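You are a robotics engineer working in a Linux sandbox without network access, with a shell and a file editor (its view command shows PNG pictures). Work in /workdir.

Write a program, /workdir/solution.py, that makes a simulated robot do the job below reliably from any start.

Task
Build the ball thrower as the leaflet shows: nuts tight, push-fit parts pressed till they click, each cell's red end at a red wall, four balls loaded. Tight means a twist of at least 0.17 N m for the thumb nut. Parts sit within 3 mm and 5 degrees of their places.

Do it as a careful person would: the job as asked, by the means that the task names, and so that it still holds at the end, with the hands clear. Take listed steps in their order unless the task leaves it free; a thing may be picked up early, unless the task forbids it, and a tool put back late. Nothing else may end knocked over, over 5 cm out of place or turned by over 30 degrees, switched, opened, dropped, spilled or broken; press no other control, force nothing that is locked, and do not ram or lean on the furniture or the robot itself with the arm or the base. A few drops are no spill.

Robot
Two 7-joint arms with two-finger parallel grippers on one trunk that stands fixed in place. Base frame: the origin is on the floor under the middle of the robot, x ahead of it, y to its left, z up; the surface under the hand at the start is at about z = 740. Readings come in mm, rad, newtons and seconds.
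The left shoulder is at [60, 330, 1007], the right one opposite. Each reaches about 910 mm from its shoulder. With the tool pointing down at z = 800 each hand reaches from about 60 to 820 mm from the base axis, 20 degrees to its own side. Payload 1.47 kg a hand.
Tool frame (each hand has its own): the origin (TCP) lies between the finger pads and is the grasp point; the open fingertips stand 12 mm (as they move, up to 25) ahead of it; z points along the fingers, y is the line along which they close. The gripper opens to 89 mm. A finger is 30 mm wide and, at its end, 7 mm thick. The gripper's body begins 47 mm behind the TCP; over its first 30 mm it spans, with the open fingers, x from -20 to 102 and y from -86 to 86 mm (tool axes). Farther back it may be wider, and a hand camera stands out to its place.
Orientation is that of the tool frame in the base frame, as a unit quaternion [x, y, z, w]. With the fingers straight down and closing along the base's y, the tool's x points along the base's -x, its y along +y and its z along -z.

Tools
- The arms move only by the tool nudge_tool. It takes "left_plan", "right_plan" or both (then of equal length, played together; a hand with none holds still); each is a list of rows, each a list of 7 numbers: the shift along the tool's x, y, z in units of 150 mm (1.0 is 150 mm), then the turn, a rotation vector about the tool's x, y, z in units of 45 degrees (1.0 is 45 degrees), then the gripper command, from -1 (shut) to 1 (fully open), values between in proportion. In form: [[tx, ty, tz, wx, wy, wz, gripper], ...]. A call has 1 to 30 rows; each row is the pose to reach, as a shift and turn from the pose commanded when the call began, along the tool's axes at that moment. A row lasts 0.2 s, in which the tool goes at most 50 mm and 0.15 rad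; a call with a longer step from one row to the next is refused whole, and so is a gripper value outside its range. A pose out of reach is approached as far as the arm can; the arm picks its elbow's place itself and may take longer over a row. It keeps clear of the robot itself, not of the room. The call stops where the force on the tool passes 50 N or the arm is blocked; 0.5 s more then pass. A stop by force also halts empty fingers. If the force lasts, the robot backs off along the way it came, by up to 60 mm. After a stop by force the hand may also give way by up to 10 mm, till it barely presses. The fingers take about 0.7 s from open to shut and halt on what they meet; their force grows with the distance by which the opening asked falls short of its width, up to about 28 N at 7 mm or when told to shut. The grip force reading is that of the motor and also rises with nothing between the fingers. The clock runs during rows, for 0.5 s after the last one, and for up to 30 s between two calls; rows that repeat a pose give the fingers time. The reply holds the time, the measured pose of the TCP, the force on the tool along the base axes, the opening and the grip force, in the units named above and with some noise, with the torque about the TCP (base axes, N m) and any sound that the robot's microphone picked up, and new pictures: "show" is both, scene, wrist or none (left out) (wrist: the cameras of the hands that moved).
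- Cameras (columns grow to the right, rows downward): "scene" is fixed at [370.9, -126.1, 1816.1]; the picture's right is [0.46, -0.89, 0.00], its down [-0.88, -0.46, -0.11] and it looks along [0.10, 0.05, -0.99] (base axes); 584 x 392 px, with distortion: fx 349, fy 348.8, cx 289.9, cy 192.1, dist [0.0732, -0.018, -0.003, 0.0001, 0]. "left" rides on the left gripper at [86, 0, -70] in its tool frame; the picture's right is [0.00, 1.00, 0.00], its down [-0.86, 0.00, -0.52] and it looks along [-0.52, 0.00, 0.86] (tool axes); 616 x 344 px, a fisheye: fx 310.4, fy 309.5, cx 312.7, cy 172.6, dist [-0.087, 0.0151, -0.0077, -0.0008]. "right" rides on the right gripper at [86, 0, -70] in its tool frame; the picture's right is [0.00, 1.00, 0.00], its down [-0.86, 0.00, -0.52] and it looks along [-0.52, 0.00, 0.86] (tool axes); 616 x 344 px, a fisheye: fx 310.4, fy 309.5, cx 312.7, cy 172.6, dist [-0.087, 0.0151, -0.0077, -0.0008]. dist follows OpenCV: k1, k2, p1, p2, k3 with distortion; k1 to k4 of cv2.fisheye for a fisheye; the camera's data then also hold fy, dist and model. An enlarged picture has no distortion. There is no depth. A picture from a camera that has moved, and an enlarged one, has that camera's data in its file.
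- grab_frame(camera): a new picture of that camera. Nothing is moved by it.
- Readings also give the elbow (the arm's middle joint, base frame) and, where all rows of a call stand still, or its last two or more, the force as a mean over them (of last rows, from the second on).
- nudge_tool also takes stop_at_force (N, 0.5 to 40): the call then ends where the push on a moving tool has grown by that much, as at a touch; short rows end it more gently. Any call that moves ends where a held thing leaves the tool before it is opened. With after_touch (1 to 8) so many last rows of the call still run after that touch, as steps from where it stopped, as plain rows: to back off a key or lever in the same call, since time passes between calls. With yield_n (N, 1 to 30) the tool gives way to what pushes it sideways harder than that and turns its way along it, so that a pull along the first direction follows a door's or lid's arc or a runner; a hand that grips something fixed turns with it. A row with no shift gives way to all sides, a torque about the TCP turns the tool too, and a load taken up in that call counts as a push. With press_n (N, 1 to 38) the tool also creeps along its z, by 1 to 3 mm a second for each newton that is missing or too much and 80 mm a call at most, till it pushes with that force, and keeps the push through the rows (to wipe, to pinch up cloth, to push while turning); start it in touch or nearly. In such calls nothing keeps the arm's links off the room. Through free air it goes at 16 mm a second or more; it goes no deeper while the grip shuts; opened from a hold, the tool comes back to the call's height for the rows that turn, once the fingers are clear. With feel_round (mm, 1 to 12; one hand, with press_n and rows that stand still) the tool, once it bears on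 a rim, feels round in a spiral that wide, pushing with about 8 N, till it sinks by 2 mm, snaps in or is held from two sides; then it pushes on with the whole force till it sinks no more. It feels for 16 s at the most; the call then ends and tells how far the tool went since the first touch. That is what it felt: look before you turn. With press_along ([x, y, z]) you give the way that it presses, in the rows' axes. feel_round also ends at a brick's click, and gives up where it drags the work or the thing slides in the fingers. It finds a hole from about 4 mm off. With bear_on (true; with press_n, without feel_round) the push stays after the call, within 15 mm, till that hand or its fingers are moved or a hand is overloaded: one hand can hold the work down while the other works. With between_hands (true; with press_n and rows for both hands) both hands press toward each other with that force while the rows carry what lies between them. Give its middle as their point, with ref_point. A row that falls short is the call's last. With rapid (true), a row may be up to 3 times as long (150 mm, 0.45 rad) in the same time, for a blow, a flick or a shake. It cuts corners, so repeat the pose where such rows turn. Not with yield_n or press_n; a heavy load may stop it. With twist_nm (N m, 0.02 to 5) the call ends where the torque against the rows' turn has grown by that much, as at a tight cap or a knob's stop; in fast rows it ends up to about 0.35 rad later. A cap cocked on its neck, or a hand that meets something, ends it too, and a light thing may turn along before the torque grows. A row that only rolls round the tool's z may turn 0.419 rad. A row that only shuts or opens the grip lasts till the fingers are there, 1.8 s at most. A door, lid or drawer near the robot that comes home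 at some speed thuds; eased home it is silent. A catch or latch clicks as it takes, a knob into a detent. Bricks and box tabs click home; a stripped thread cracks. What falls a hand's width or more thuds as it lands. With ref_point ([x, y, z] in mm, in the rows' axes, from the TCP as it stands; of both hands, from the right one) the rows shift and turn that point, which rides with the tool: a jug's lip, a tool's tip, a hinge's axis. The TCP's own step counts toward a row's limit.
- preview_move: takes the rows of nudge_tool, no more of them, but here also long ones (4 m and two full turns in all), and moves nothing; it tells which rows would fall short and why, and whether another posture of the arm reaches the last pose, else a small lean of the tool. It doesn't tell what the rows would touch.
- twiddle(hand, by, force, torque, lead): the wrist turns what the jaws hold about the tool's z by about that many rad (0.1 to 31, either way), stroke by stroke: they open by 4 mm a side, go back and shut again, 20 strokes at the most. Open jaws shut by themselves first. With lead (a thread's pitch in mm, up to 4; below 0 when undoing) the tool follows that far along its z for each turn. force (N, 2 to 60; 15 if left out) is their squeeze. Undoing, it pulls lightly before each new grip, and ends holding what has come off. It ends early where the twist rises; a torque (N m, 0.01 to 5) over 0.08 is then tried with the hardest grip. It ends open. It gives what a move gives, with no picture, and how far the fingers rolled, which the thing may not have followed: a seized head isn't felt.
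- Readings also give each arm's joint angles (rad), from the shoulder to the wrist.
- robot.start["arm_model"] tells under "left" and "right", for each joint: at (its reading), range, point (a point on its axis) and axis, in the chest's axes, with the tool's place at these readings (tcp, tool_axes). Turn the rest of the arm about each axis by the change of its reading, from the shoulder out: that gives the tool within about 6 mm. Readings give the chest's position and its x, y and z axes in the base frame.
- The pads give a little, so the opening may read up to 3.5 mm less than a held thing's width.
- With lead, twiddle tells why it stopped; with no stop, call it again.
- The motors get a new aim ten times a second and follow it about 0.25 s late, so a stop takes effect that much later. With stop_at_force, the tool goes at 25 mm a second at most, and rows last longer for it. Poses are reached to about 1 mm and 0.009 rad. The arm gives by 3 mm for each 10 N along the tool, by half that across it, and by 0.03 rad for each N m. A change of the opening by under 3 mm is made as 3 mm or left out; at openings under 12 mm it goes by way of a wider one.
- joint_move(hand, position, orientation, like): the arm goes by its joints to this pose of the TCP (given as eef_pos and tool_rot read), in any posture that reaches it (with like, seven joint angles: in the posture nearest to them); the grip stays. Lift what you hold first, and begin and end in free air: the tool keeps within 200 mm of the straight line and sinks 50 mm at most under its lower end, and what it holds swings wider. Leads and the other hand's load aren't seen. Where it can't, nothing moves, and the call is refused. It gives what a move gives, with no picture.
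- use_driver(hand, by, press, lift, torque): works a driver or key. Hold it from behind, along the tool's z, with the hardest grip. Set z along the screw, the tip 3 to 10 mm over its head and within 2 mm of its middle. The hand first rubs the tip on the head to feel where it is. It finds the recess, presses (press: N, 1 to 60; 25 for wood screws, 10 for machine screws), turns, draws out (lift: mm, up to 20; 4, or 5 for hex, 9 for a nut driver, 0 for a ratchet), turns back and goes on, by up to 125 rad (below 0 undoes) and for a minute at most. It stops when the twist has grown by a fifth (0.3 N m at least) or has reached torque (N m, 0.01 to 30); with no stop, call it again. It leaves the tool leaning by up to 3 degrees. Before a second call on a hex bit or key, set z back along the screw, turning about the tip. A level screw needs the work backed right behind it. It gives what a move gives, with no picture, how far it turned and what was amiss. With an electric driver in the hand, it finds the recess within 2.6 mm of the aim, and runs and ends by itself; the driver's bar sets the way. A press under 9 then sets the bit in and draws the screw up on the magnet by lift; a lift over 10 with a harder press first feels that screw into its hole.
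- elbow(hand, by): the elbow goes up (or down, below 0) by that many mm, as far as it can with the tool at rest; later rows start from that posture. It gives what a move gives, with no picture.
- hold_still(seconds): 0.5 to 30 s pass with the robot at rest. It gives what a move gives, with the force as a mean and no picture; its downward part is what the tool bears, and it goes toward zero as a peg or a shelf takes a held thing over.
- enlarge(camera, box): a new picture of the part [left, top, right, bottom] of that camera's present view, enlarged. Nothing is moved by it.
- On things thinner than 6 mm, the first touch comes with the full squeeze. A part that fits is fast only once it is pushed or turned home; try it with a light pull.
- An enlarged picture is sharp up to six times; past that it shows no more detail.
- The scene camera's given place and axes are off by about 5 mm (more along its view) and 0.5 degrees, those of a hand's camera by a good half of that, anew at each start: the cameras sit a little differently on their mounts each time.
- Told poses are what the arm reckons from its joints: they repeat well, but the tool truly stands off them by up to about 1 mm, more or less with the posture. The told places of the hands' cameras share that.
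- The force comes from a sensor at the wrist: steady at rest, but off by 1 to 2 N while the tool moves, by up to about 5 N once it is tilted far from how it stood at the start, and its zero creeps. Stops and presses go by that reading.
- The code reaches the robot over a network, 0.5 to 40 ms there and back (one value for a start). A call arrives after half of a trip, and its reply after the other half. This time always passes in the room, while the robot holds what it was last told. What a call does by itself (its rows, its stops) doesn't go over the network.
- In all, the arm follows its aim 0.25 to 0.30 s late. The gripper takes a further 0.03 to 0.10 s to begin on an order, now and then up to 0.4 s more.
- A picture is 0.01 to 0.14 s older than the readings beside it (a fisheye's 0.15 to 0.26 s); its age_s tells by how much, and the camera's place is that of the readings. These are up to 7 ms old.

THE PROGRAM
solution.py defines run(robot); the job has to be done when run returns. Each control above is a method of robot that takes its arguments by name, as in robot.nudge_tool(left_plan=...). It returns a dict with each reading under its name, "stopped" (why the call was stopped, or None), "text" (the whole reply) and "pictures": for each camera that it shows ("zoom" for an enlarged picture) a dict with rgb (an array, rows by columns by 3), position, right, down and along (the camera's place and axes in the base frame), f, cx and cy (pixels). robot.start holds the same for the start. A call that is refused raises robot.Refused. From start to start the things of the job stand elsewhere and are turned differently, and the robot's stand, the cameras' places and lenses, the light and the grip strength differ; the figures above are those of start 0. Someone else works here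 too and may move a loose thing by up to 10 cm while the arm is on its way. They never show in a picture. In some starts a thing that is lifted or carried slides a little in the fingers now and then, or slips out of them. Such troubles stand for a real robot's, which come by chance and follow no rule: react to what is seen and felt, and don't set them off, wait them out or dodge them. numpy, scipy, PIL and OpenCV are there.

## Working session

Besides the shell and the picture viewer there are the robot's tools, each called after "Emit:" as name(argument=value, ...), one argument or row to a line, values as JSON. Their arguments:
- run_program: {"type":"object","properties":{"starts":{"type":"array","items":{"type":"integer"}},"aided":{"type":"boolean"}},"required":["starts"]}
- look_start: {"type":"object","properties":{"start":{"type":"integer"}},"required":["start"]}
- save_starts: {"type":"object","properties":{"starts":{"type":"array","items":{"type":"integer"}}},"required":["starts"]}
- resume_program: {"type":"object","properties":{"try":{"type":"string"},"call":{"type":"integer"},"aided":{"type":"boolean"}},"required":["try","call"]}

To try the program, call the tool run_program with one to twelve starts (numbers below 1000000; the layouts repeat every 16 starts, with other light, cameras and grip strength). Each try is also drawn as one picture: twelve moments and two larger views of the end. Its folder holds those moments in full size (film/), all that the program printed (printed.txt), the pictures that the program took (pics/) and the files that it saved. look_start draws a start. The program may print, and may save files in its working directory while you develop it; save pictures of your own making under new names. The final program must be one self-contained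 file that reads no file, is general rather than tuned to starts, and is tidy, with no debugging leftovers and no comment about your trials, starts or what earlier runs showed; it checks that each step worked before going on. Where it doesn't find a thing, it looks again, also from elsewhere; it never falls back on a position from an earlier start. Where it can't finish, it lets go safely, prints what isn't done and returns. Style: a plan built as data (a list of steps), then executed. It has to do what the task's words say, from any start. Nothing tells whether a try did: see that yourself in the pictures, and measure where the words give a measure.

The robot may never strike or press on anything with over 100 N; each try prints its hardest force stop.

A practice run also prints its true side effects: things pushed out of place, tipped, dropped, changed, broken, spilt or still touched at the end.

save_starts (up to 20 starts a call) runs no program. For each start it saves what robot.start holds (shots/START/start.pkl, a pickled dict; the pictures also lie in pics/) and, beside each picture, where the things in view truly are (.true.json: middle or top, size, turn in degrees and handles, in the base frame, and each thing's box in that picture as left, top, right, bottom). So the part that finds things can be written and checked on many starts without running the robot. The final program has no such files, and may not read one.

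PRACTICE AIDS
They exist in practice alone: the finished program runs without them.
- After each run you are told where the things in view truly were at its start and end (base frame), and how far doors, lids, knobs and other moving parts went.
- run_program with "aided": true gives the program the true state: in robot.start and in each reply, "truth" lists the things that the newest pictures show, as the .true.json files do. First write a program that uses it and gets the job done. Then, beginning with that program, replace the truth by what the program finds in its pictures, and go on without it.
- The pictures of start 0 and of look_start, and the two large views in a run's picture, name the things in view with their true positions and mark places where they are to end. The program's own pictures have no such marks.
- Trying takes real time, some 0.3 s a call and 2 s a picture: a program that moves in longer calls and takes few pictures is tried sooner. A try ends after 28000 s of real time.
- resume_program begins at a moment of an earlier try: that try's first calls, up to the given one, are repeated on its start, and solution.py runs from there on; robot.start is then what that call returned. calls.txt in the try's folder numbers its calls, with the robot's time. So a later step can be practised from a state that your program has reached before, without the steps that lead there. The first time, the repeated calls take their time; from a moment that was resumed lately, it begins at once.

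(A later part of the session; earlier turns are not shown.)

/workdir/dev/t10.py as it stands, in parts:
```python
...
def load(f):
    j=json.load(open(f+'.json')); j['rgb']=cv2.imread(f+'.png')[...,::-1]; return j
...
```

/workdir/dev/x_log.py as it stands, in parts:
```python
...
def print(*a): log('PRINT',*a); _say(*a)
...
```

View /tmp/o242.png

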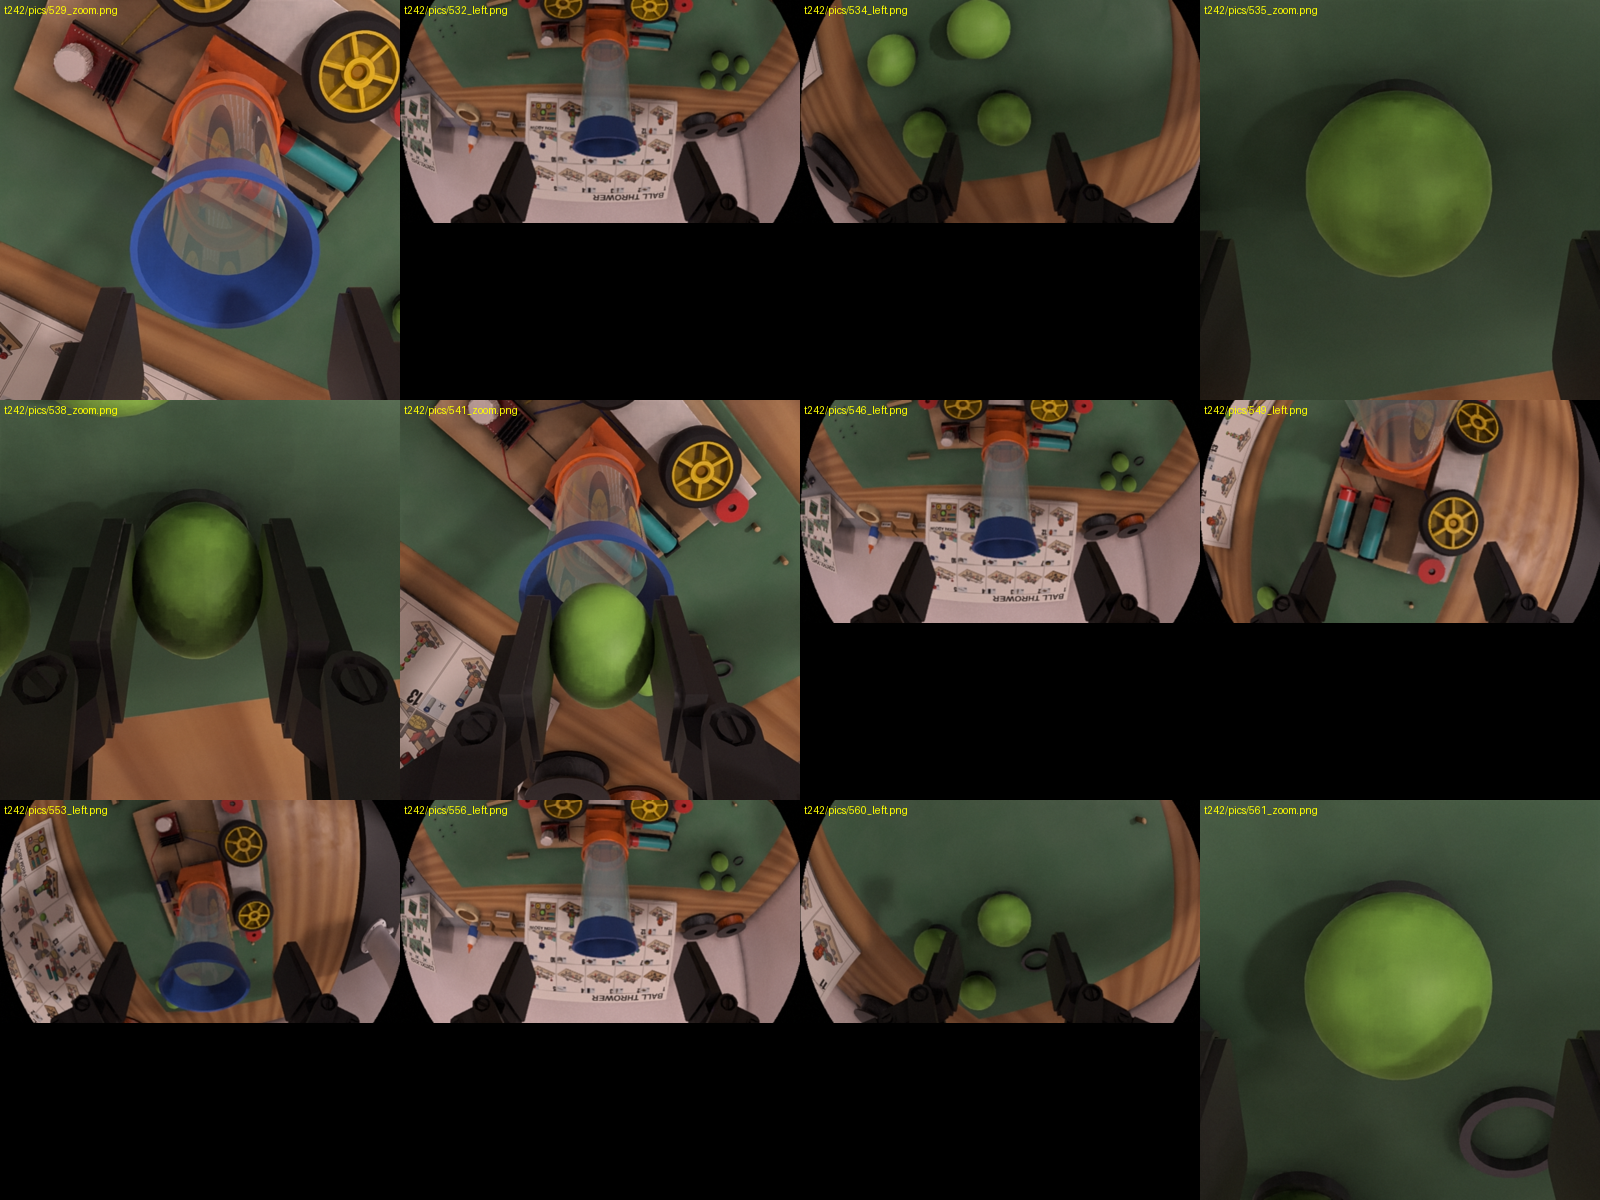

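View /tmp/o245.png

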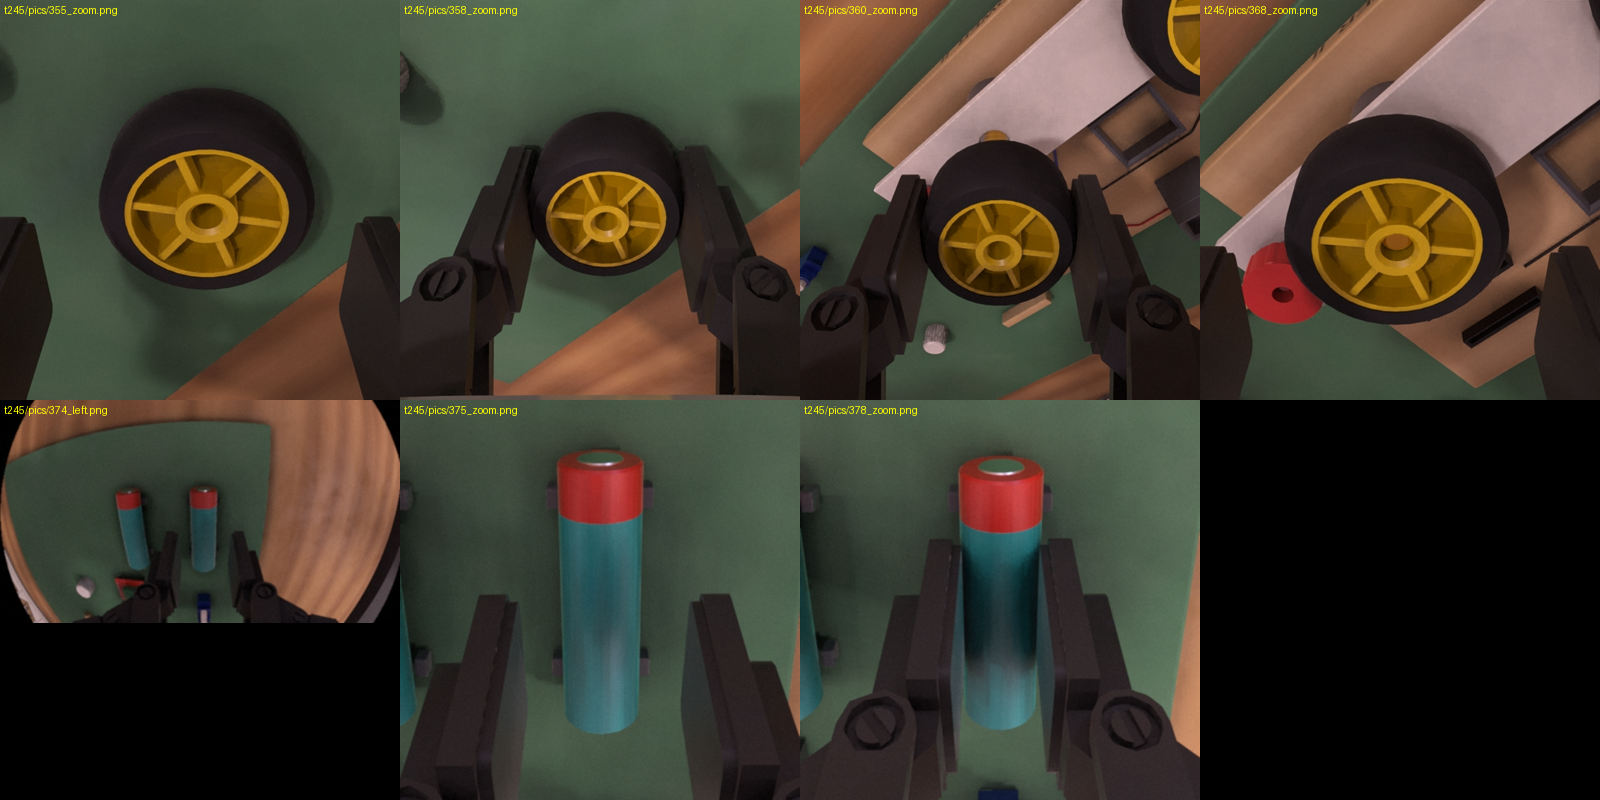

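```bash
cd /workdir; export OMP_NUM_THREADS=1; ls runs/045_start242/pics/*.png | awk -F/ '{print $NF}' | awk -F_ '$1>=560 && $1<=610' | tr '\n' ' '; python3 - <<'E'
import json,numpy as np
for r,ns in (('045_start242',['538_zoom','541_zoom','564_zoom','567_zoom']),('045_start245',['375_zoom','378_zoom','383_left','384_zoom','385_zoom'])):
  for n in ns:
    j=json.load(open(f'runs/{r}/pics/{n}.json')); print(r,n,{k:(np.round(v,2).tolist() if k in('position','along','right','f','cx','cy') else None) for k,v in j.items() if k in('position','along','right','f','cx','cy')})
E
python3 dev/sh.py 3 530 runs/045_start242/pics/{541_zoom,567_zoom,546_left}.png runs/045_start245/pics/{383_left,384_zoom,385_zoom}.png; grep -n "def funnel\|def tube_shape" -A8 src/25_parts.py; grep -n "def feeder_shape" -A14 src/25_parts.py; sed -n 515,522p runs/045_start242/calls.txt; sed -n 333,340p runs/045_start245/calls.txt
```

```text
560_left.png 561_zoom.png 564_zoom.png 567_zoom.png 573_left.png 576_left.png 577_zoom.png 580_zoom.png 583_zoom.png 588_left.png 590_left.png 591_zoom.png 594_zoom.png 597_zoom.png 603_left.png 605_left.png 607_left.png 045_start242 538_zoom {'position': [590.8, 260.6, 854.9], 'right': [-0.97, 0.26, 0.0], 'along': [0.13, 0.5, -0.85], 'f': 690.3, 'cx': 295.9, 'cy': 118.4}
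045_start242 541_zoom {'position': [456.4, -28.1, 1083.4], 'right': [-0.69, 0.72, 0.0], 'along': [0.37, 0.36, -0.85], 'f': 556.1, 'cx': 304.6, 'cy': 250.1}
045_start242 564_zoom {'position': [565.9, 199.5, 853.8], 'right': [-0.86, 0.5, -0.01], 'along': [0.27, 0.45, -0.85], 'f': 692.9, 'cx': 303.8, 'cy': 114.2}
045_start242 567_zoom {'position': [453.0, -28.6, 1082.6], 'right': [-0.68, 0.73, -0.01], 'along': [0.39, 0.35, -0.85], 'f': 556.3, 'cx': 305.9, 'cy': 247.5}
045_start245 375_zoom {'position': [515.0, -244.0, 889.4], 'right': [-1.0, -0.02, -0.0], 'along': [-0.01, 0.36, -0.93], 'f': 990.5, 'cx': 305.1, 'cy': 202.6}
045_start245 378_zoom {'position': [516.3, -245.4, 866.3], 'right': [-1.0, -0.03, 0.0], 'along': [-0.01, 0.35, -0.94], 'f': 819.7, 'cx': 300.6, 'cy': 135.1}
045_start245 383_left {'position': [558.5, 138.2, 999.1], 'right': [-1.0, 0.0, 0.0], 'along': [-0.0, 0.28, -0.96], 'f': 310.4, 'cx': 312.7, 'cy': 172.6}
045_start245 384_zoom {'position': [558.4, 138.2, 999.2], 'right': [-1.0, 0.0, 0.0], 'along': [-0.0, 0.28, -0.96], 'f': 522.7, 'cx': 311.1, 'cy': 379.5}
045_start245 385_zoom {'position': [558.4, 138.2, 999.2], 'right': [-1.0, 0.0, 0.0], 'along': [-0.0, 0.28, -0.96], 'f': 452.7, 'cx': 186.2, 'cy': 542.0}
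94:def tube_shape():
95-    s = Shape(2.5).lathe([(23.55, 0), (23.55, 99.5)], ANY, bore=21.3, rims=(0,), clear=True)
96-    return s.lathe([(24.4, 99.5), (28.95, 119.5)], BLUE, bore=21.3).circle(21.1, 99.5).circle(26.65, 119.5).done()
97-
98-
99-def ball_shape():
100-    """Its origin is its middle."""
101-    return Shape(2).sphere(20, LIME).done()
102-
86:def feeder_shape():
87-    s = Shape(2.5).box(-15, 15, -15, 15, 0, 36.5, ORANGE, "sb").box(-25, 25, -28, 24.8, 36.5, 39, ORANGE)
88-    s.box(-25, -21.6, -18, 24.8, 39, 83.4, ORANGE, "ts").box(21.6, 25, -18, 24.8, 39, 83.4, ORANGE, "ts")
89-    s.box(-21.6, 21.6, 21.8, 24.8, 39, 50.2, ORANGE, "t").box(-21.6, 21.6, 21.8, 24.8, 64, 83.4, ORANGE, "tb")
90-    s.lathe([(26.95, 83.4), (26.95, 89.4)], ORANGE, bore=21.3, rims=(0,))
91-    return s.lathe([(26.95, 89.4), (26.95, 99.4)], ORANGE, bore=23.9, rims=(1,)).circle(25.4, 99.4).circle(23.9, 89.4).done()
92-
93-
94-def tube_shape():
95-    s = Shape(2.5).lathe([(23.55, 0), (23.55, 99.5)], ANY, bore=21.3, rims=(0,), clear=True)
96-    return s.lathe([(24.4, 99.5), (28.95, 119.5)], BLUE, bore=21.3).circle(21.1, 99.5).circle(26.65, 119.5).done()
97-
98-
99-def ball_shape():
100-    """Its origin is its middle."""
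515 913.3 s enlarge
516 914.8 s nudge_tool
517 915.8 s nudge_tool
518 917.3 s nudge_tool
519 920.6 s nudge_tool
520 922.5 s nudge_tool
521 922.6 s grab_frame
522 928.5 s nudge_tool
333 558.0 s nudge_tool
334 559.2 s nudge_tool
335 559.2 s enlarge
336 561.5 s nudge_tool
337 562.6 s nudge_tool
338 567.8 s nudge_tool
339 567.8 s grab_frame
340 568.7 s enlarge
```

View /tmp/o.png

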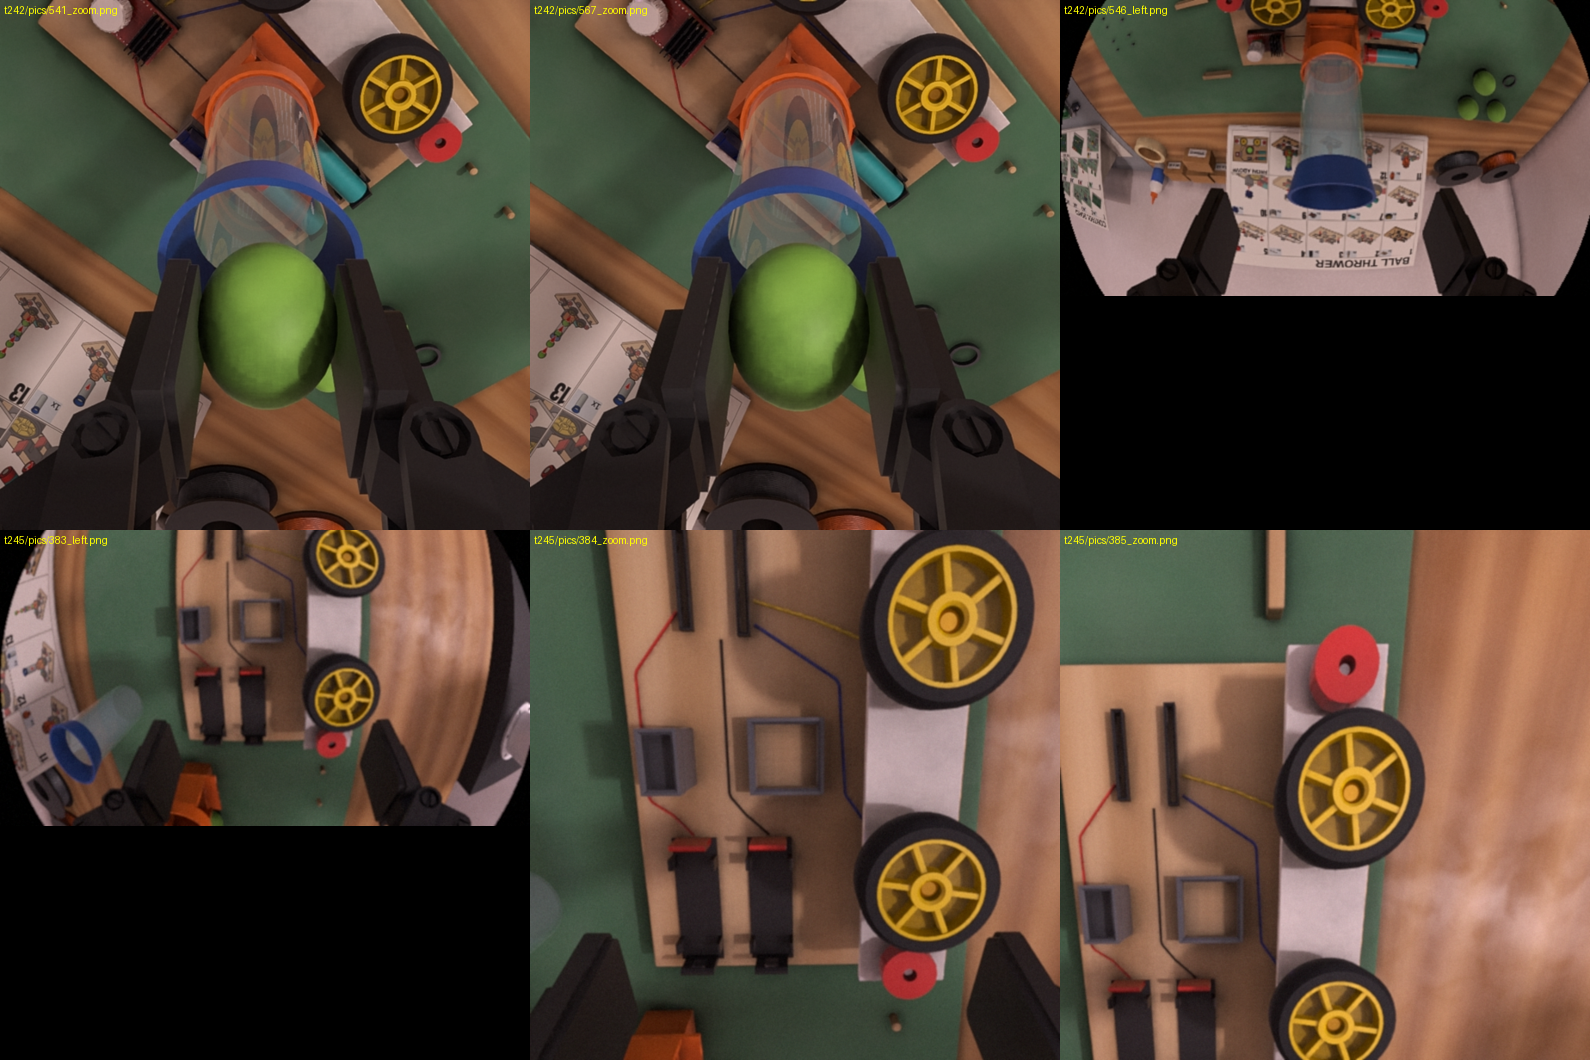

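```bash
cd /workdir; export OMP_NUM_THREADS=1; python3 - <<'E'
import json,glob,numpy as np
for f in sorted(glob.glob('runs/045_start245/pics/*_left.json')+glob.glob('runs/045_start245/pics/*_right.json')):
    n=int(f.split('/')[-1][:3])
    if 383<=n<=400:
        j=json.load(open(f)); p=np.array(j['position']); a=np.array(j['along']); d=np.array(j['down'])
        ray=a*np.cos(np.radians(12.1))+d*np.sin(np.radians(12.1)); ray2=a*np.cos(np.radians(12.1))-d*np.sin(np.radians(12.1))
        print(f[-14:],p.round(),(p+ray*(748-p[2])/ray[2]).round(),(p+ray2*(748-p[2])/ray2[2]).round())
E
cat dev/t29.py | head -50; cat > /tmp/mini.py <<'E'
import numpy as np
from scipy.spatial.transform import Rotation
OFF=(0.0,0.0)
def run(robot):
    r=robot.start
    p=np.array(r['left_eef_pos']); R=Rotation.from_quat(r['left_tool_rot']).as_matrix()
    print(p,R.round(2),r['left_grip_width'],r['left_wrist_force'])
    g=2*30/88.8-1
    if any(OFF):
        d=R.T@np.array([*OFF,0])/150
        r=robot.nudge_tool(left_plan=[[*d,0,0,0,g]]*3); print(r['left_eef_pos'])
    r=robot.nudge_tool(left_plan=[[0,0,0,0,0,0,2*48/88.8-1]],show='both'); print(r['text'][:600])
    for k in range(3):
        robot.grab_frame(camera='scene')
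        r=robot.hold_still(seconds=0.5); print([l for l in r['text'].splitlines() if 'heard' in l])
E
cp /tmp/mini.py solution.py
```

```text
/383_left.json [558. 138. 999.] [558. 274. 748.] [558. 157. 748.]
392_right.json [467. -74. 984.] [ 624. -231.  748.] [ 524. -132.  748.]
394_right.json [ 616.  -79. 1051.] [ 367. -225.  748.] [ 524. -133.  748.]
exec(open('/workdir/dev/t21.py').read())
class Fake:
    def __init__(s,st): s.start=st
def world(s):
    st=pickle.load(open(f'/workdir/shots/{s}/start.pkl','rb')); b=Builder(Fake(st)); be=b.bench; tr=truth(s); be.level=748.
    be.mat=tr[0][1]*Pose((0,52,0)); be.mat_size=np.array([820.,320]); be.bare=be.off_mat(be.grid)<0
    for x0,x1,y0,y1 in ((140,200,-35,-15),(140,200,85,105),(300,360,-70,15),(-365,-275,-65,-45)):
        q=tr[0][1].inverse()(be.grid); be.bare&=~((q[...,0]>x0)&(q[...,0]<x1)&(q[...,1]>y0)&(q[...,1]<y1))
    for k,p in tr: t=be.those('lost',kind=k)[0]; t.state='loose'; t.pose=p
    return b
def chain(b,step,most=6):
    out=[]; be=b.bench; T=0
    for n in range(most):
        t=time.time(); part,g,direct=b.planner.next_move(step,True); T=max(T,time.time()-t)
        if not g.arm: out.append('NONE'); return out,False,T
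        lean0=angle_between((g.source*g.hold).R[:,2],-Z); part.pose=g.target
        out.append(f"{g.arm.side[0].upper()}{g.cost:.1f}"+(f'/{lean0:.0f},{g.lean:.0f}' if max(g.lean,lean0)>1 else '')+('' if direct else f'>{step.kind.tilt(g.target.R):.0f}@'+','.join(map(str,be.base.pose.inverse()(g.target.p)[:2].round().astype(int)))))
        if direct: part.state,part.step='fitted',step; part.pose=part.kind.nearest(be.base.pose*step.seat,part.pose); return out,True,T
    return out,False,T
if sys.argv[0].endswith('t29.py'):
  for s in map(int,sys.argv[1:]):
    b=world(s); out=[]; T=0
    for step in PLAN:
        o,ok,t=chain(b,step); T=max(T,t); out.append(step.kind.name.split()[-1][:3]+':'+'+'.join(o))
    print(s,*out,f'max {T:.1f}s',flush=True)
```

Emit:
resume_program(
  try="045_start242",
  call=516,
)

```text
start 242: the program ran to its end; ended at 919 s after 7 calls; force stops 0; side effects: mk ball0 on the floor; picture: runs/046_start242/film.png
truly, at the start (base frame, mm): thrower base middle [520.0, 28.0, 781.0], turned -91.0 degrees; clamp plate middle [550.0, -143.0, 760.0], turned -1.0 degrees; motor middle [529.0, 198.0, 781.0], turned -91.0 degrees; spacer middle [464.0, 200.0, 764.0], turned -91.0 degrees; motor middle [531.0, 258.0, 781.0], turned -91.0 degrees; spacer middle [466.0, 255.0, 764.0], turned -91.0 degrees; practice ball middle [613.0, 346.0, 768.0], turned -91.0 degrees; practice ball middle [611.0, 276.0, 768.0], turned -91.0 degrees; practice ball middle [683.0, 344.0, 768.0], turned -91.0 degrees; practice ball middle [681.0, 274.0, 768.0], turned -91.0 degrees; thumb nut middle [473.0, 320.0, 755.0], turned -91.0 degrees; flywheel middle [668.0, -221.0, 759.0], turned -91.0 degrees; lithium cell middle [456.0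, -300.0, 757.0], turned -91.0 degrees; thumb nut middle [474.0, 380.0, 755.0], turned -91.0 degrees; flywheel middle [666.0, -311.0, 759.0], turned -91.0 degrees; lithium cell middle [511.0, -302.0, 757.0], turned -91.0 degrees
truly, at the end (base frame, mm): thrower base middle [514.0, 31.0, 781.0], turned -92.0 degrees; clamp plate middle [464.0, 32.0, 800.0], turned 88.0 degrees; motor middle [465.0, 80.0, 799.0], turned -89.0 degrees; spacer middle [461.0, -64.0, 782.0], turned -122.0 degrees; motor middle [462.0, -15.0, 799.0], turned -146.0 degrees; spacer middle [467.0, 128.0, 782.0], turned -111.0 degrees; practice ball middle [521.0, 31.0, 826.0], turned -107.0 degrees; practice ball middle [683.0, 344.0, 768.0], turned -92.0 degrees; practice ball middle [681.0, 274.0, 768.0], turned -91.0 degrees; thumb nut middle [467.0, 129.0, 810.0], turned -152.0 degrees; flywheel middle [462.0, -15.0, 826.0], turned -83.0 degrees; lithium cell middle [532.0, 109.0, 777.0], turned -92.0 degrees; thumb nut middle [461.0, -63.0, 810.0], turned -143.0 degrees; flywheel middle [465.0, 80.0, 826.0], turned -75.0 degrees; lithium cell middle [572.0, 108.0, 777.0], turned -92.0 degrees; ball chute middle [519.0, 31.0, 816.0], turned -92.0 degrees
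[ 517.5   30.1 1004.9] [[-0.73 -0.68  0.01]
 [-0.68  0.73 -0.  ]
 [-0.01 -0.01 -1.  ]] 34.3 [0.8, 0.1, -0.7]
time_s: 915.8
left_eef_pos: [517.5, 30.1, 1004.9]
left_tool_rot: [-0.366, 0.931, -0.002, 0.004]
left_wrist_force: [0.7, 0.2, -0.7]
left_mean force: [0.71, 0.17, -0.66]
left_moment: [-0.03, 0.12, 0.0]
left_grip_width: 48.3
left_grasp_force: 0.0
left_joint angles: [0.384, 0.239, 0.225, 1.641, -0.061, 1.26, -1.772]
left_elbow: [165.9, 274.0, 1279.0]
right_eef_pos: [249.7, -355.1, 1006.7]
right_tool_rot: [0.383, 0.924, 0.001, 0.001]
right_wrist_force: [-0.4, -0.1, 0.2]
right_mean force: [-0.5, -0.05, 0.25]
right_moment: [0.0, -0.06, 0.01]
right_grip_width: 20.0
right_grasp_force: 0.1
right_joint a
[]
[]
[]
```

```bash
cd /workdir; cp dev/solution_044.py solution.py; cmp solution.py runs/045_start240/solution.py && echo same; for d in runs/03[4-8]_start* runs/04[456]_start*; do a=$(stat -c %Y $d/solution.py); f=$(ls -tr $d/pics/*.png | head -1); p=$(stat -c %Y $f); l=$(ls -t $d/pics/*.png | head -1); q=$(stat -c %Y $l); b=$(stat -c %Y $d/film.png); echo $d $(date -d @$a +%H:%M) $(date -d @$p +%H:%M) $(date -d @$q +%H:%M) $(date -d @$b +%H:%M) $(wc -l < $d/calls.txt); done; uptime
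```

```text
same
runs/034_start21 19:10 00:00 00:00 00:00 187
runs/034_start28 19:10 00:00 00:00 00:00 200
runs/035_start17 19:20 00:00 00:00 00:00 28
runs/035_start176 19:19 00:00 00:00 00:00 546
runs/035_start18 19:20 00:00 00:00 00:00 506
runs/035_start19 19:19 00:00 00:00 00:00 514
runs/035_start20 19:19 00:00 00:00 00:00 32
runs/035_start23 19:20 00:00 00:00 00:00 607
runs/035_start25 19:19 00:00 00:00 00:00 583
runs/035_start29 19:20 00:00 00:00
runs/036_start209 20:18 00:00 00:00 00:00 672
runs/036_start211 20:18 00:00 00:00 00:00 677
runs/036_start212 20:18 00:00 00:00 00:00 589
runs/036_start215 20:18 00:00 00:00 00:00 592
runs/037_start216 21:01 00:00 00:00 00:00 550
runs/037_start221 21:01 00:00 00:00 00:00 567
runs/037_start224 21:01 00:00 00:00 00:00 563
runs/037_start226 21:01 00:00 00:00 00:00 501
runs/037_start229 21:02 00:00 00:00 00:00 508
runs/038_start230 21:32 00:00 00:00 00:00 568
runs/038_start233 21:32 00:00 00:00 00:00 557
runs/038_start234 21:32 00:00 00:00 00:00 541
runs/038_start235 21:32 00:00 00:00 00:00 552
runs/038_start236 21:32 00:00 00:00 00:00 583
runs/038_start238 21:32 00:00 00:00 00:00 533
runs/038_start239 21:32 00:00 00:00 00:00 461
runs/044_start13 00:13 00:00 00:00 00:00 294
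runs/044_start23 00:12 00:00 00:00 00:00 242
runs/044_start230 00:12 00:00 00:00 00:00 279
runs/044_start239 00:12 00:00 00:00 00:00 244
runs/044_start3 00:12 00:00 00:00 00:00 247
runs/045_start240 00:37 00:00 00:00 00:00 549
runs/045_start241 00:37 00:00 00:00 00:00 599
runs/045_start242 00:37 00:00 00:00 00:00 633
runs/045_start243 00:37 00:00 00:00 00:00 566
runs/045_start244 00:38 00:00 00:00 00:00 607
runs/045_start245 00:38 00:00 00:00 00:00 457
runs/046_start242 01:25 00:00 00:00 00:00 523
 01:54:43 up 22:14,  0 users,  load average: 0.00, 0.00, 0.00stat: cannot statx 'runs/035_start29/film.png': No such file or directory
date: invalid date ‘@’
bash: runs/035_start29/calls.txt: No such file or directory
```

Emit:
run_program(
  starts=[246,247,248,249,250,251,252],
)

```text
start 246: the program ran to its end; ended at 869 s after 415 calls; force stops 0; side effects: none; picture: runs/047_start246/film.png
truly, at the start (base frame, mm): thrower base middle [522.0, -91.0, 781.0], turned -90.0 degrees; clamp plate middle [559.0, -261.0, 760.0], turned 0.0 degrees; motor middle [526.0, 79.0, 781.0], turned -90.0 degrees; spacer middle [461.0, 79.0, 764.0], turned -90.0 degrees; motor middle [526.0, 139.0, 781.0], turned -90.0 degrees; spacer middle [461.0, 134.0, 764.0], turned -90.0 degrees; practice ball middle [605.0, 229.0, 768.0], turned -90.0 degrees; practice ball middle [606.0, 159.0, 768.0], turned -90.0 degrees; practice ball middle [675.0, 230.0, 768.0], turned -90.0 degrees; practice ball middle [676.0, 160.0, 768.0], turned -90.0 degrees; thumb nut middle [466.0, 199.0, 755.0], turned -90.0 degrees; flywheel middle [679.0, -335.0, 759.0], turned -90.0 degrees; lithium cell middle [470.0, -421.0, 757.0], turned -90.0 degrees; thumb nut middle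 [465.0, 259.0, 755.0], turned -90.0 degrees; flywheel middle [680.0, -425.0, 759.0], turned -90.0 degrees; lithium cell middle [525.0, -421.0, 757.0], turned -90.0 degrees
truly, at the end (base frame, mm): thrower base middle [522.0, -91.0, 781.0], turned -90.0 degrees; clamp plate middle [559.0, -261.0, 760.0], turned 0.0 degrees; motor middle [526.0, 79.0, 781.0], turned -90.0 degrees; spacer middle [461.0, 79.0, 764.0], turned -90.0 degrees; motor middle [526.0, 139.0, 781.0], turned -90.0 degrees; spacer middle [461.0, 134.0, 764.0], turned -90.0 degrees; practice ball middle [605.0, 229.0, 768.0], turned -90.0 degrees; practice ball middle [606.0, 159.0, 768.0], turned -90.0 degrees; practice ball middle [675.0, 230.0, 768.0], turned -90.0 degrees; practice ball middle [676.0, 160.0, 768.0], turned -90.0 degrees; thumb nut middle [466.0, 199.0, 755.0], turned -90.0 degrees; flywheel middle [679.0, -335.0, 759.0], turned -90.0 degrees; lithium cell middle [470.0, -421.0, 757.0], turned -90.0 degrees; thumb nut middle [465.0, 259.0, 755.0], turned -90.0 degrees; flywheel middle [680.0, -425.0, 759.0], turned -90.0 degrees; lithium cell middle [525.0, -421.0, 757.0], turned -90.0 degrees
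left motor: the base is not where it was
left motor: the base is not where it was
left motor: the base is not where it was
left motor: the base is not where it was
left motor: the base is not where it was
left motor: the base is not where it was
left motor: the base is not where it was
left motor: the base is not where it was
left motor: the base is not where it was
left motor: the base is not where it was
left motor: the base is not where it was
left motor: the base is not where it was
left motor: the base is not where it was
left motor: the base is not where it was
left motor: the base is not where it was
left motor: the base is not where it was
left motor: the base is not where it was
left motor: the base is not where it was
left motor: the base is not where it was
left motor: the base is not where it was
left motor: the base is not where it was
left motor: the base is not where it was
left motor: the base is not where it was
left motor: the base is not where it was
giving up on the left motor
Not done: left motor, right motor, left spacer, right spacer, clamp plate, left thumb nut, right thumb nut, left flywheel, right flywheel, front cell, back cell, control board, knob, servo, feeder, tube, first ball, second ball, third ball, fourth ball

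start 247: the program ran to its end; ended at 1024 s after 575 calls; force stops 0; side effects: none; picture: runs/047_start247/film.png
truly, at the start (base frame, mm): thrower base middle [613.0, 21.0, 781.0], turned -94.0 degrees; clamp plate middle [637.0, -151.0, 760.0], turned -4.0 degrees; motor middle [628.0, 190.0, 781.0], turned -94.0 degrees; spacer middle [563.0, 194.0, 764.0], turned -94.0 degrees; motor middle [632.0, 250.0, 781.0], turned -94.0 degrees; spacer middle [567.0, 249.0, 764.0], turned -94.0 degrees; practice ball middle [718.0, 335.0, 768.0], turned -94.0 degrees; practice ball middle [713.0, 265.0, 768.0], turned -94.0 degrees; practice ball middle [787.0, 331.0, 768.0], turned -94.0 degrees; practice ball middle [783.0, 261.0, 768.0], turned -94.0 degrees; thumb nut middle [576.0, 314.0, 755.0], turned -94.0 degrees; flywheel middle [752.0, -233.0, 759.0], turned -94.0 degrees; lithium cell middle [537.0, -305.0, 757.0], turned -94.0 degrees; thumb nut middle [580.0, 374.0, 755.0], turned -94.0 degrees; flywheel middle [746.0, -323.0, 759.0], turned -94.0 degrees; lithium cell middle [592.0, -308.0, 757.0], turned -94.0 degrees
truly, at the end (base frame, mm): thrower base middle [602.0, 18.0, 781.0], turned -96.0 degrees; clamp plate middle [552.0, 24.0, 800.0], turned 84.0 degrees; motor middle [557.0, 70.0, 799.0], turned -101.0 degrees; spacer middle [541.0, -72.0, 782.0], turned -120.0 degrees; motor middle [546.0, -24.0, 799.0], turned -140.0 degrees; practice ball middle [607.0, 18.0, 866.0], turned -178.0 degrees; practice ball middle [610.0, 16.0, 826.0], turned -121.0 degrees; practice ball middle [607.0, 18.0, 946.0], turned -83.0 degrees; practice ball middle [609.0, 16.0, 906.0], turned -158.0 degrees; thumb nut middle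 [541.0, -72.0, 810.0], turned -169.0 degrees; flywheel middle [546.0, -24.0, 826.0], turned -85.0 degrees; lithium cell middle [627.0, 94.0, 777.0], turned -97.0 degrees; thumb nut middle [563.0, 119.0, 810.0], turned -158.0 degrees; flywheel middle [557.0, 70.0, 826.0], turned -74.0 degrees; lithium cell middle [666.0, 89.0, 777.0], turned -97.0 degrees; ball chute middle [607.0, 17.0, 816.0], turned -97.0 degrees
left motor: done
right motor: done
left spacer: done
right spacer: done
clamp plate: done
left thumb nut: tightened with 0.40 N m
left thumb nut: done
right thumb nut: tightened with 0.28 N m
right thumb nut: done
left flywheel: done
right flywheel: done
front cell: done
back cell: done
control board: done
knob: done
servo: done
feeder: done
tube: done
first ball: done
second ball: done
third ball: done
fourth ball: done
The thrower is built and loaded.

start 248: the program ran to its end; ended at 942 s after 550 calls; force stops 0; side effects: none; picture: runs/047_start248/film.png
truly, at the start (base frame, mm): thrower base middle [612.0, 104.0, 781.0], turned -92.0 degrees; clamp plate middle [642.0, -67.0, 760.0], turned -2.0 degrees; motor middle [622.0, 274.0, 781.0], turned -92.0 degrees; spacer middle [557.0, 276.0, 764.0], turned -92.0 degrees; motor middle [624.0, 334.0, 781.0], turned -92.0 degrees; spacer middle [559.0, 331.0, 764.0], turned -92.0 degrees; practice ball middle [706.0, 421.0, 768.0], turned -92.0 degrees; practice ball middle [704.0, 351.0, 768.0], turned -92.0 degrees; practice ball middle [776.0, 419.0, 768.0], turned -92.0 degrees; practice ball middle [774.0, 349.0, 768.0], turned -92.0 degrees; thumb nut middle [566.0, 396.0, 755.0], turned -92.0 degrees; flywheel middle [759.0, -145.0, 759.0], turned -92.0 degrees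; lithium cell middle [547.0, -224.0, 757.0], turned -92.0 degrees; thumb nut middle [567.0, 456.0, 755.0], turned -92.0 degrees; flywheel middle [757.0, -235.0, 759.0], turned -92.0 degrees; lithium cell middle [602.0, -226.0, 757.0], turned -92.0 degrees
truly, at the end (base frame, mm): thrower base middle [609.0, 105.0, 781.0], turned -91.0 degrees; clamp plate middle [559.0, 107.0, 800.0], turned 89.0 degrees; motor middle [557.0, 59.0, 799.0], turned -97.0 degrees; spacer middle [556.0, 10.0, 782.0], turned -112.0 degrees; motor middle [559.0, 154.0, 799.0], turned -124.0 degrees; practice ball middle [614.0, 106.0, 866.0], turned -126.0 degrees; practice ball middle [616.0, 104.0, 826.0], turned -126.0 degrees; practice ball middle [616.0, 106.0, 946.0], turned -92.0 degrees; practice ball middle [614.0, 104.0, 906.0], turned 110.0 degrees; thumb nut middle [561.0, 202.0, 810.0], turned -140.0 degrees; flywheel middle [557.0, 59.0, 826.0], turned -103.0 degrees; lithium cell middle [627.0, 183.0, 777.0], turned -92.0 degrees; thumb nut middle [556.0, 11.0, 810.0], turned -162.0 degrees; flywheel middle [559.0, 154.0, 826.0], turned -32.0 degrees; lithium cell middle [666.0, 182.0, 777.0], turned -92.0 degrees; ball chute middle [614.0, 105.0, 816.0], turned -92.0 degrees
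left motor: done
right motor: done
left spacer: done
right spacer: done
clamp plate: done
left thumb nut: tightened with 0.39 N m
left thumb nut: done
right thumb nut: tightened with 0.43 N m
right thumb nut: done
left flywheel: done
right flywheel: done
front cell: done
back cell: done
control board: done
knob: done
servo: done
feeder: done
tube: done
first ball: done
second ball: done
third ball: done
fourth ball: done
The thrower is built and loaded.

start 249: the program ran to its end; ended at 925 s after 533 calls; force stops 0; side effects: none; picture: runs/047_start249/film.png
truly, at the start (base frame, mm): thrower base middle [597.0, 17.0, 781.0], turned -84.0 degrees; clamp plate middle [649.0, -149.0, 760.0], turned 6.0 degrees; motor middle [585.0, 186.0, 781.0], turned -84.0 degrees; spacer middle [521.0, 180.0, 764.0], turned -84.0 degrees; motor middle [579.0, 246.0, 781.0], turned -84.0 degrees; spacer middle [515.0, 234.0, 764.0], turned -84.0 degrees; practice ball middle [650.0, 343.0, 768.0], turned -84.0 degrees; practice ball middle [657.0, 274.0, 768.0], turned -84.0 degrees; practice ball middle [720.0, 350.0, 768.0], turned -84.0 degrees; practice ball middle [727.0, 281.0, 768.0], turned -84.0 degrees; thumb nut middle [514.0, 300.0, 755.0], turned -84.0 degrees; flywheel middle [776.0, -212.0, 759.0], turned -84.0 degrees; lithium cell middle [576.0, -317.0, 757.0], turned -84.0 degrees; thumb nut middle [508.0, 359.0, 755.0], turned -84.0 degrees; flywheel middle [785.0, -301.0, 759.0], turned -84.0 degrees; lithium cell middle [630.0, -312.0, 757.0], turned -84.0 degrees
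truly, at the end (base frame, mm): thrower base middle [588.0, 17.0, 781.0], turned -84.0 degrees; clamp plate middle [538.0, 13.0, 800.0], turned 96.0 degrees; motor middle [533.0, 59.0, 799.0], turned -92.0 degrees; spacer middle [548.0, -83.0, 782.0], turned -92.0 degrees; motor middle [543.0, -35.0, 799.0], turned -88.0 degrees; practice ball middle [596.0, 17.0, 826.0], turned -124.0 degrees; practice ball middle [593.0, 19.0, 866.0], turned 178.0 degrees; practice ball middle [595.0, 18.0, 906.0], turned -136.0 degrees; practice ball middle [593.0, 18.0, 946.0], turned -108.0 degrees; thumb nut middle [548.0, -83.0, 810.0], turned -147.0 degrees; flywheel middle [543.0, -35.0, 826.0], turned -76.0 degrees; lithium cell middle [636.0, 101.0, 777.0], turned -84.0 degrees; thumb nut middle [528.0, 108.0, 810.0], turned -136.0 degrees; flywheel middle [533.0, 59.0, 826.0], turned -82.0 degrees; lithium cell middle [596.0, 97.0, 777.0], turned -84.0 degrees; ball chute middle [594.0, 18.0, 816.0], turned -84.0 degrees
left motor: done
right motor: done
left spacer: done
right spacer: done
clamp plate: done
left thumb nut: tightened with 0.38 N m
left thumb nut: done
right thumb nut: tightened with 0.31 N m
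right thumb nut: done
left flywheel: done
right flywheel: done
front cell: done
back cell: done
control board: done
knob: done
servo: done
feeder: done
tube: done
first ball: done
second ball: done
third ball: done
fourth ball: done
The thrower is built and loaded.

start 250: the program ran to its end; ended at 1120 s after 608 calls; force stops 0; side effects: none; picture: runs/047_start250/film.png
truly, at the start (base frame, mm): thrower base middle [588.0, 27.0, 781.0], turned -90.0 degrees; clamp plate middle [624.0, -143.0, 760.0], turned 0.0 degrees; motor middle [592.0, 197.0, 781.0], turned -90.0 degrees; spacer middle [527.0, 196.0, 764.0], turned -90.0 degrees; motor middle [592.0, 257.0, 781.0], turned -90.0 degrees; spacer middle [527.0, 251.0, 764.0], turned -90.0 degrees; practice ball middle [671.0, 347.0, 768.0], turned -90.0 degrees; practice ball middle [672.0, 277.0, 768.0], turned -90.0 degrees; practice ball middle [741.0, 348.0, 768.0], turned -90.0 degrees; practice ball middle [742.0, 278.0, 768.0], turned -90.0 degrees; thumb nut middle [532.0, 316.0, 755.0], turned -90.0 degrees; flywheel middle [745.0, -217.0, 759.0], turned -90.0 degrees; lithium cell middle [535.0, -304.0, 757.0], turned -90.0 degrees; thumb nut middle [531.0, 376.0, 755.0], turned -90.0 degrees; flywheel middle [745.0, -307.0, 759.0], turned -90.0 degrees; lithium cell middle [590.0, -303.0, 757.0], turned -90.0 degrees
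truly, at the end (base frame, mm): thrower base middle [578.0, 23.0, 781.0], turned -92.0 degrees; clamp plate middle [528.0, 26.0, 800.0], turned 88.0 degrees; motor middle [529.0, 72.0, 799.0], turned -90.0 degrees; spacer middle [524.0, -72.0, 782.0], turned -121.0 degrees; motor middle [525.0, -23.0, 799.0], turned -149.0 degrees; practice ball middle [586.0, 21.0, 826.0], turned -126.0 degrees; practice ball middle [583.0, 23.0, 866.0], turned -174.0 degrees; practice ball middle [584.0, 21.0, 906.0], turned -178.0 degrees; practice ball middle [584.0, 24.0, 946.0], turned -115.0 degrees; thumb nut middle [532.0, 121.0, 810.0], turned -144.0 degrees; flywheel middle [525.0, -23.0, 826.0], turned -69.0 degrees; lithium cell middle [597.0, 100.0, 777.0], turned -93.0 degrees; thumb nut middle [524.0, -71.0, 810.0], turned -177.0 degrees; flywheel middle [529.0, 72.0, 826.0], turned -73.0 degrees; lithium cell middle [637.0, 98.0, 777.0], turned -93.0 degrees; ball chute middle [583.0, 23.0, 816.0], turned -92.0 degrees
left motor: done
right motor: done
left spacer: done
right spacer: done
clamp plate: done
left thumb nut: tightened with 0.36 N m
left thumb nut: done
right thumb nut: tightened with 0.37 N m
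right thumb nut: done
left flywheel: done
right flywheel: done
front cell: the left hand did not arrive (stopped in row 13 (left hand): the held thing left the tool; the commanded pose is now the measured one)
front cell: done
back cell: the right hand did not arrive (stopped in row 6 (right hand): the held thing left the tool; the commanded pose is now the measured one)
back cell: the right hand did not arrive (stopped in row 10 (right hand): the held thing left the tool; the commanded pose is now the measured one)
back cell: done
control board: done
knob: done
servo: done
feeder: done
tube: done
first ball: done
second ball: done
third ball: done
fourth ball: done
The thrower is built and loaded.

start 251: the program ran to its end; ended at 1604 s after 843 calls; force stops 1, the hardest at 50 N; side effects: none; picture: runs/047_start251/film.png
truly, at the start (base frame, mm): thrower base middle [522.0, -74.0, 781.0], turned -88.0 degrees; clamp plate middle [564.0, -242.0, 760.0], turned 2.0 degrees; motor middle [521.0, 96.0, 781.0], turned -88.0 degrees; spacer middle [456.0, 94.0, 764.0], turned -88.0 degrees; motor middle [519.0, 156.0, 781.0], turned -88.0 degrees; spacer middle [454.0, 149.0, 764.0], turned -88.0 degrees; practice ball middle [596.0, 249.0, 768.0], turned -88.0 degrees; practice ball middle [598.0, 179.0, 768.0], turned -88.0 degrees; practice ball middle [666.0, 252.0, 768.0], turned -88.0 degrees; practice ball middle [668.0, 182.0, 768.0], turned -88.0 degrees; thumb nut middle [457.0, 214.0, 755.0], turned -88.0 degrees; flywheel middle [686.0, -313.0, 759.0], turned -88.0 degrees; lithium cell middle [479.0, -405.0, 757.0], turned -88.0 degrees; thumb nut middle [455.0, 274.0, 755.0], turned -88.0 degrees; flywheel middle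 [689.0, -403.0, 759.0], turned -88.0 degrees; lithium cell middle [534.0, -403.0, 757.0], turned -88.0 degrees
truly, at the end (base frame, mm): thrower base middle [516.0, -75.0, 781.0], turned -89.0 degrees; clamp plate middle [465.0, -75.0, 800.0], turned 91.0 degrees; motor middle [466.0, -123.0, 799.0], turned -103.0 degrees; spacer middle [467.0, -172.0, 782.0], turned -109.0 degrees; motor middle [465.0, -29.0, 799.0], turned -96.0 degrees; spacer middle [464.0, 21.0, 782.0], turned -96.0 degrees; practice ball middle [524.0, -76.0, 826.0], turned -69.0 degrees; practice ball middle [521.0, -74.0, 866.0], turned -96.0 degrees; practice ball middle [523.0, -75.0, 906.0], turned -116.0 degrees; practice ball middle [520.0, -75.0, 946.0], turned -116.0 degrees; thumb nut middle [467.0, -172.0, 810.0], turned -153.0 degrees; flywheel middle [465.0, -29.0, 826.0], turned -67.0 degrees; lithium cell middle [531.0, 3.0, 777.0], turned -89.0 degrees; thumb nut middle [464.0, 20.0, 810.0], turned -144.0 degrees; flywheel middle [466.0, -123.0, 826.0], turned -55.0 degrees; lithium cell middle [571.0, 4.0, 777.0], turned -89.0 degrees
left motor: done
right motor: done
left spacer: done
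right spacer: done
clamp plate: done
left thumb nut: tightened with 0.30 N m
left thumb nut: done
right thumb nut: tightened with 0.36 N m
right thumb nut: done
left flywheel: done
right flywheel: done
front cell: done
back cell: done
control board: no click was heard, so its height has to tell
control board: the fingertips did not meet it
control board: the fingertips did not meet it
control board: the fingertips did not meet it
control board: the fingertips did not meet it
control board: the fingertips did not meet it
control board: the fingertips did not meet it
control board: no click was heard, so its height has to tell
control board: the fingertips did not meet it
control board: no click was heard, so its height has to tell
control board: no click was heard, so its height has to tell
control board: no click was heard, so its height has to tell
control board: no click was heard, so its height has to tell
control board: no click was heard, so its height has to tell
control board: done
knob: done
servo: done
feeder: done
tube: done
first ball: done
second ball: done
third ball: done
fourth ball: done
The thrower is built and loaded.

start 252: the program ran to its end; ended at 1093 s after 622 calls; force stops 0; side effects: none; picture: runs/047_start252/film.png
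truly, at the start (base frame, mm): thrower base middle [612.0, -86.0, 781.0], turned -92.0 degrees; clamp plate middle [641.0, -257.0, 760.0], turned -2.0 degrees; motor middle [623.0, 83.0, 781.0], turned -92.0 degrees; spacer middle [558.0, 86.0, 764.0], turned -92.0 degrees; motor middle [625.0, 143.0, 781.0], turned -92.0 degrees; spacer middle [560.0, 141.0, 764.0], turned -92.0 degrees; practice ball middle [708.0, 230.0, 768.0], turned -92.0 degrees; practice ball middle [706.0, 161.0, 768.0], turned -92.0 degrees; practice ball middle [778.0, 228.0, 768.0], turned -92.0 degrees; practice ball middle [776.0, 158.0, 768.0], turned -92.0 degrees; thumb nut middle [567.0, 206.0, 755.0], turned -92.0 degrees; flywheel middle [758.0, -337.0, 759.0], turned -92.0 degrees; lithium cell middle [545.0, -414.0, 757.0], turned -92.0 degrees; thumb nut middle [570.0, 266.0, 755.0], turned -92.0 degrees; flywheel middle [755.0, -427.0, 759.0], turned -92.0 degrees; lithium cell middle [600.0, -416.0, 757.0], turned -92.0 degrees
truly, at the end (base frame, mm): thrower base middle [601.0, -87.0, 781.0], turned -96.0 degrees; clamp plate middle [552.0, -81.0, 800.0], turned 84.0 degrees; motor middle [556.0, -35.0, 799.0], turned -107.0 degrees; spacer middle [541.0, -177.0, 782.0], turned -105.0 degrees; motor middle [546.0, -129.0, 799.0], turned -95.0 degrees; spacer middle [562.0, 13.0, 782.0], turned -105.0 degrees; practice ball middle [609.0, -87.0, 826.0], turned -142.0 degrees; practice ball middle [606.0, -89.0, 866.0], turned -170.0 degrees; practice ball middle [608.0, -87.0, 906.0], turned -130.0 degrees; practice ball middle [606.0, -89.0, 946.0], turned -112.0 degrees; thumb nut middle [541.0, -178.0, 810.0], turned -150.0 degrees; flywheel middle [556.0, -35.0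, 826.0], turned -70.0 degrees; lithium cell middle [625.0, -12.0, 778.0], turned -96.0 degrees; thumb nut middle [562.0, 13.0, 810.0], turned -149.0 degrees; flywheel middle [546.0, -129.0, 826.0], turned -61.0 degrees; lithium cell middle [665.0, -16.0, 777.0], turned -96.0 degrees
left motor: done
right motor: done
left spacer: done
right spacer: done
clamp plate: done
left thumb nut: tightened with 0.37 N m
left thumb nut: done
right thumb nut: tightened with 0.28 N m
right thumb nut: done
left flywheel: done
right flywheel: done
front cell: done
back cell: the right hand did not arrive (stopped in row 9 (right hand): the held thing left the tool; the commanded pose is now the measured one)
back cell: done
control board: done
knob: done
servo: done
feeder: done
tube: done
first ball: done
second ball: done
third ball: done
fourth ball: done
The thrower is built and loaded.
```

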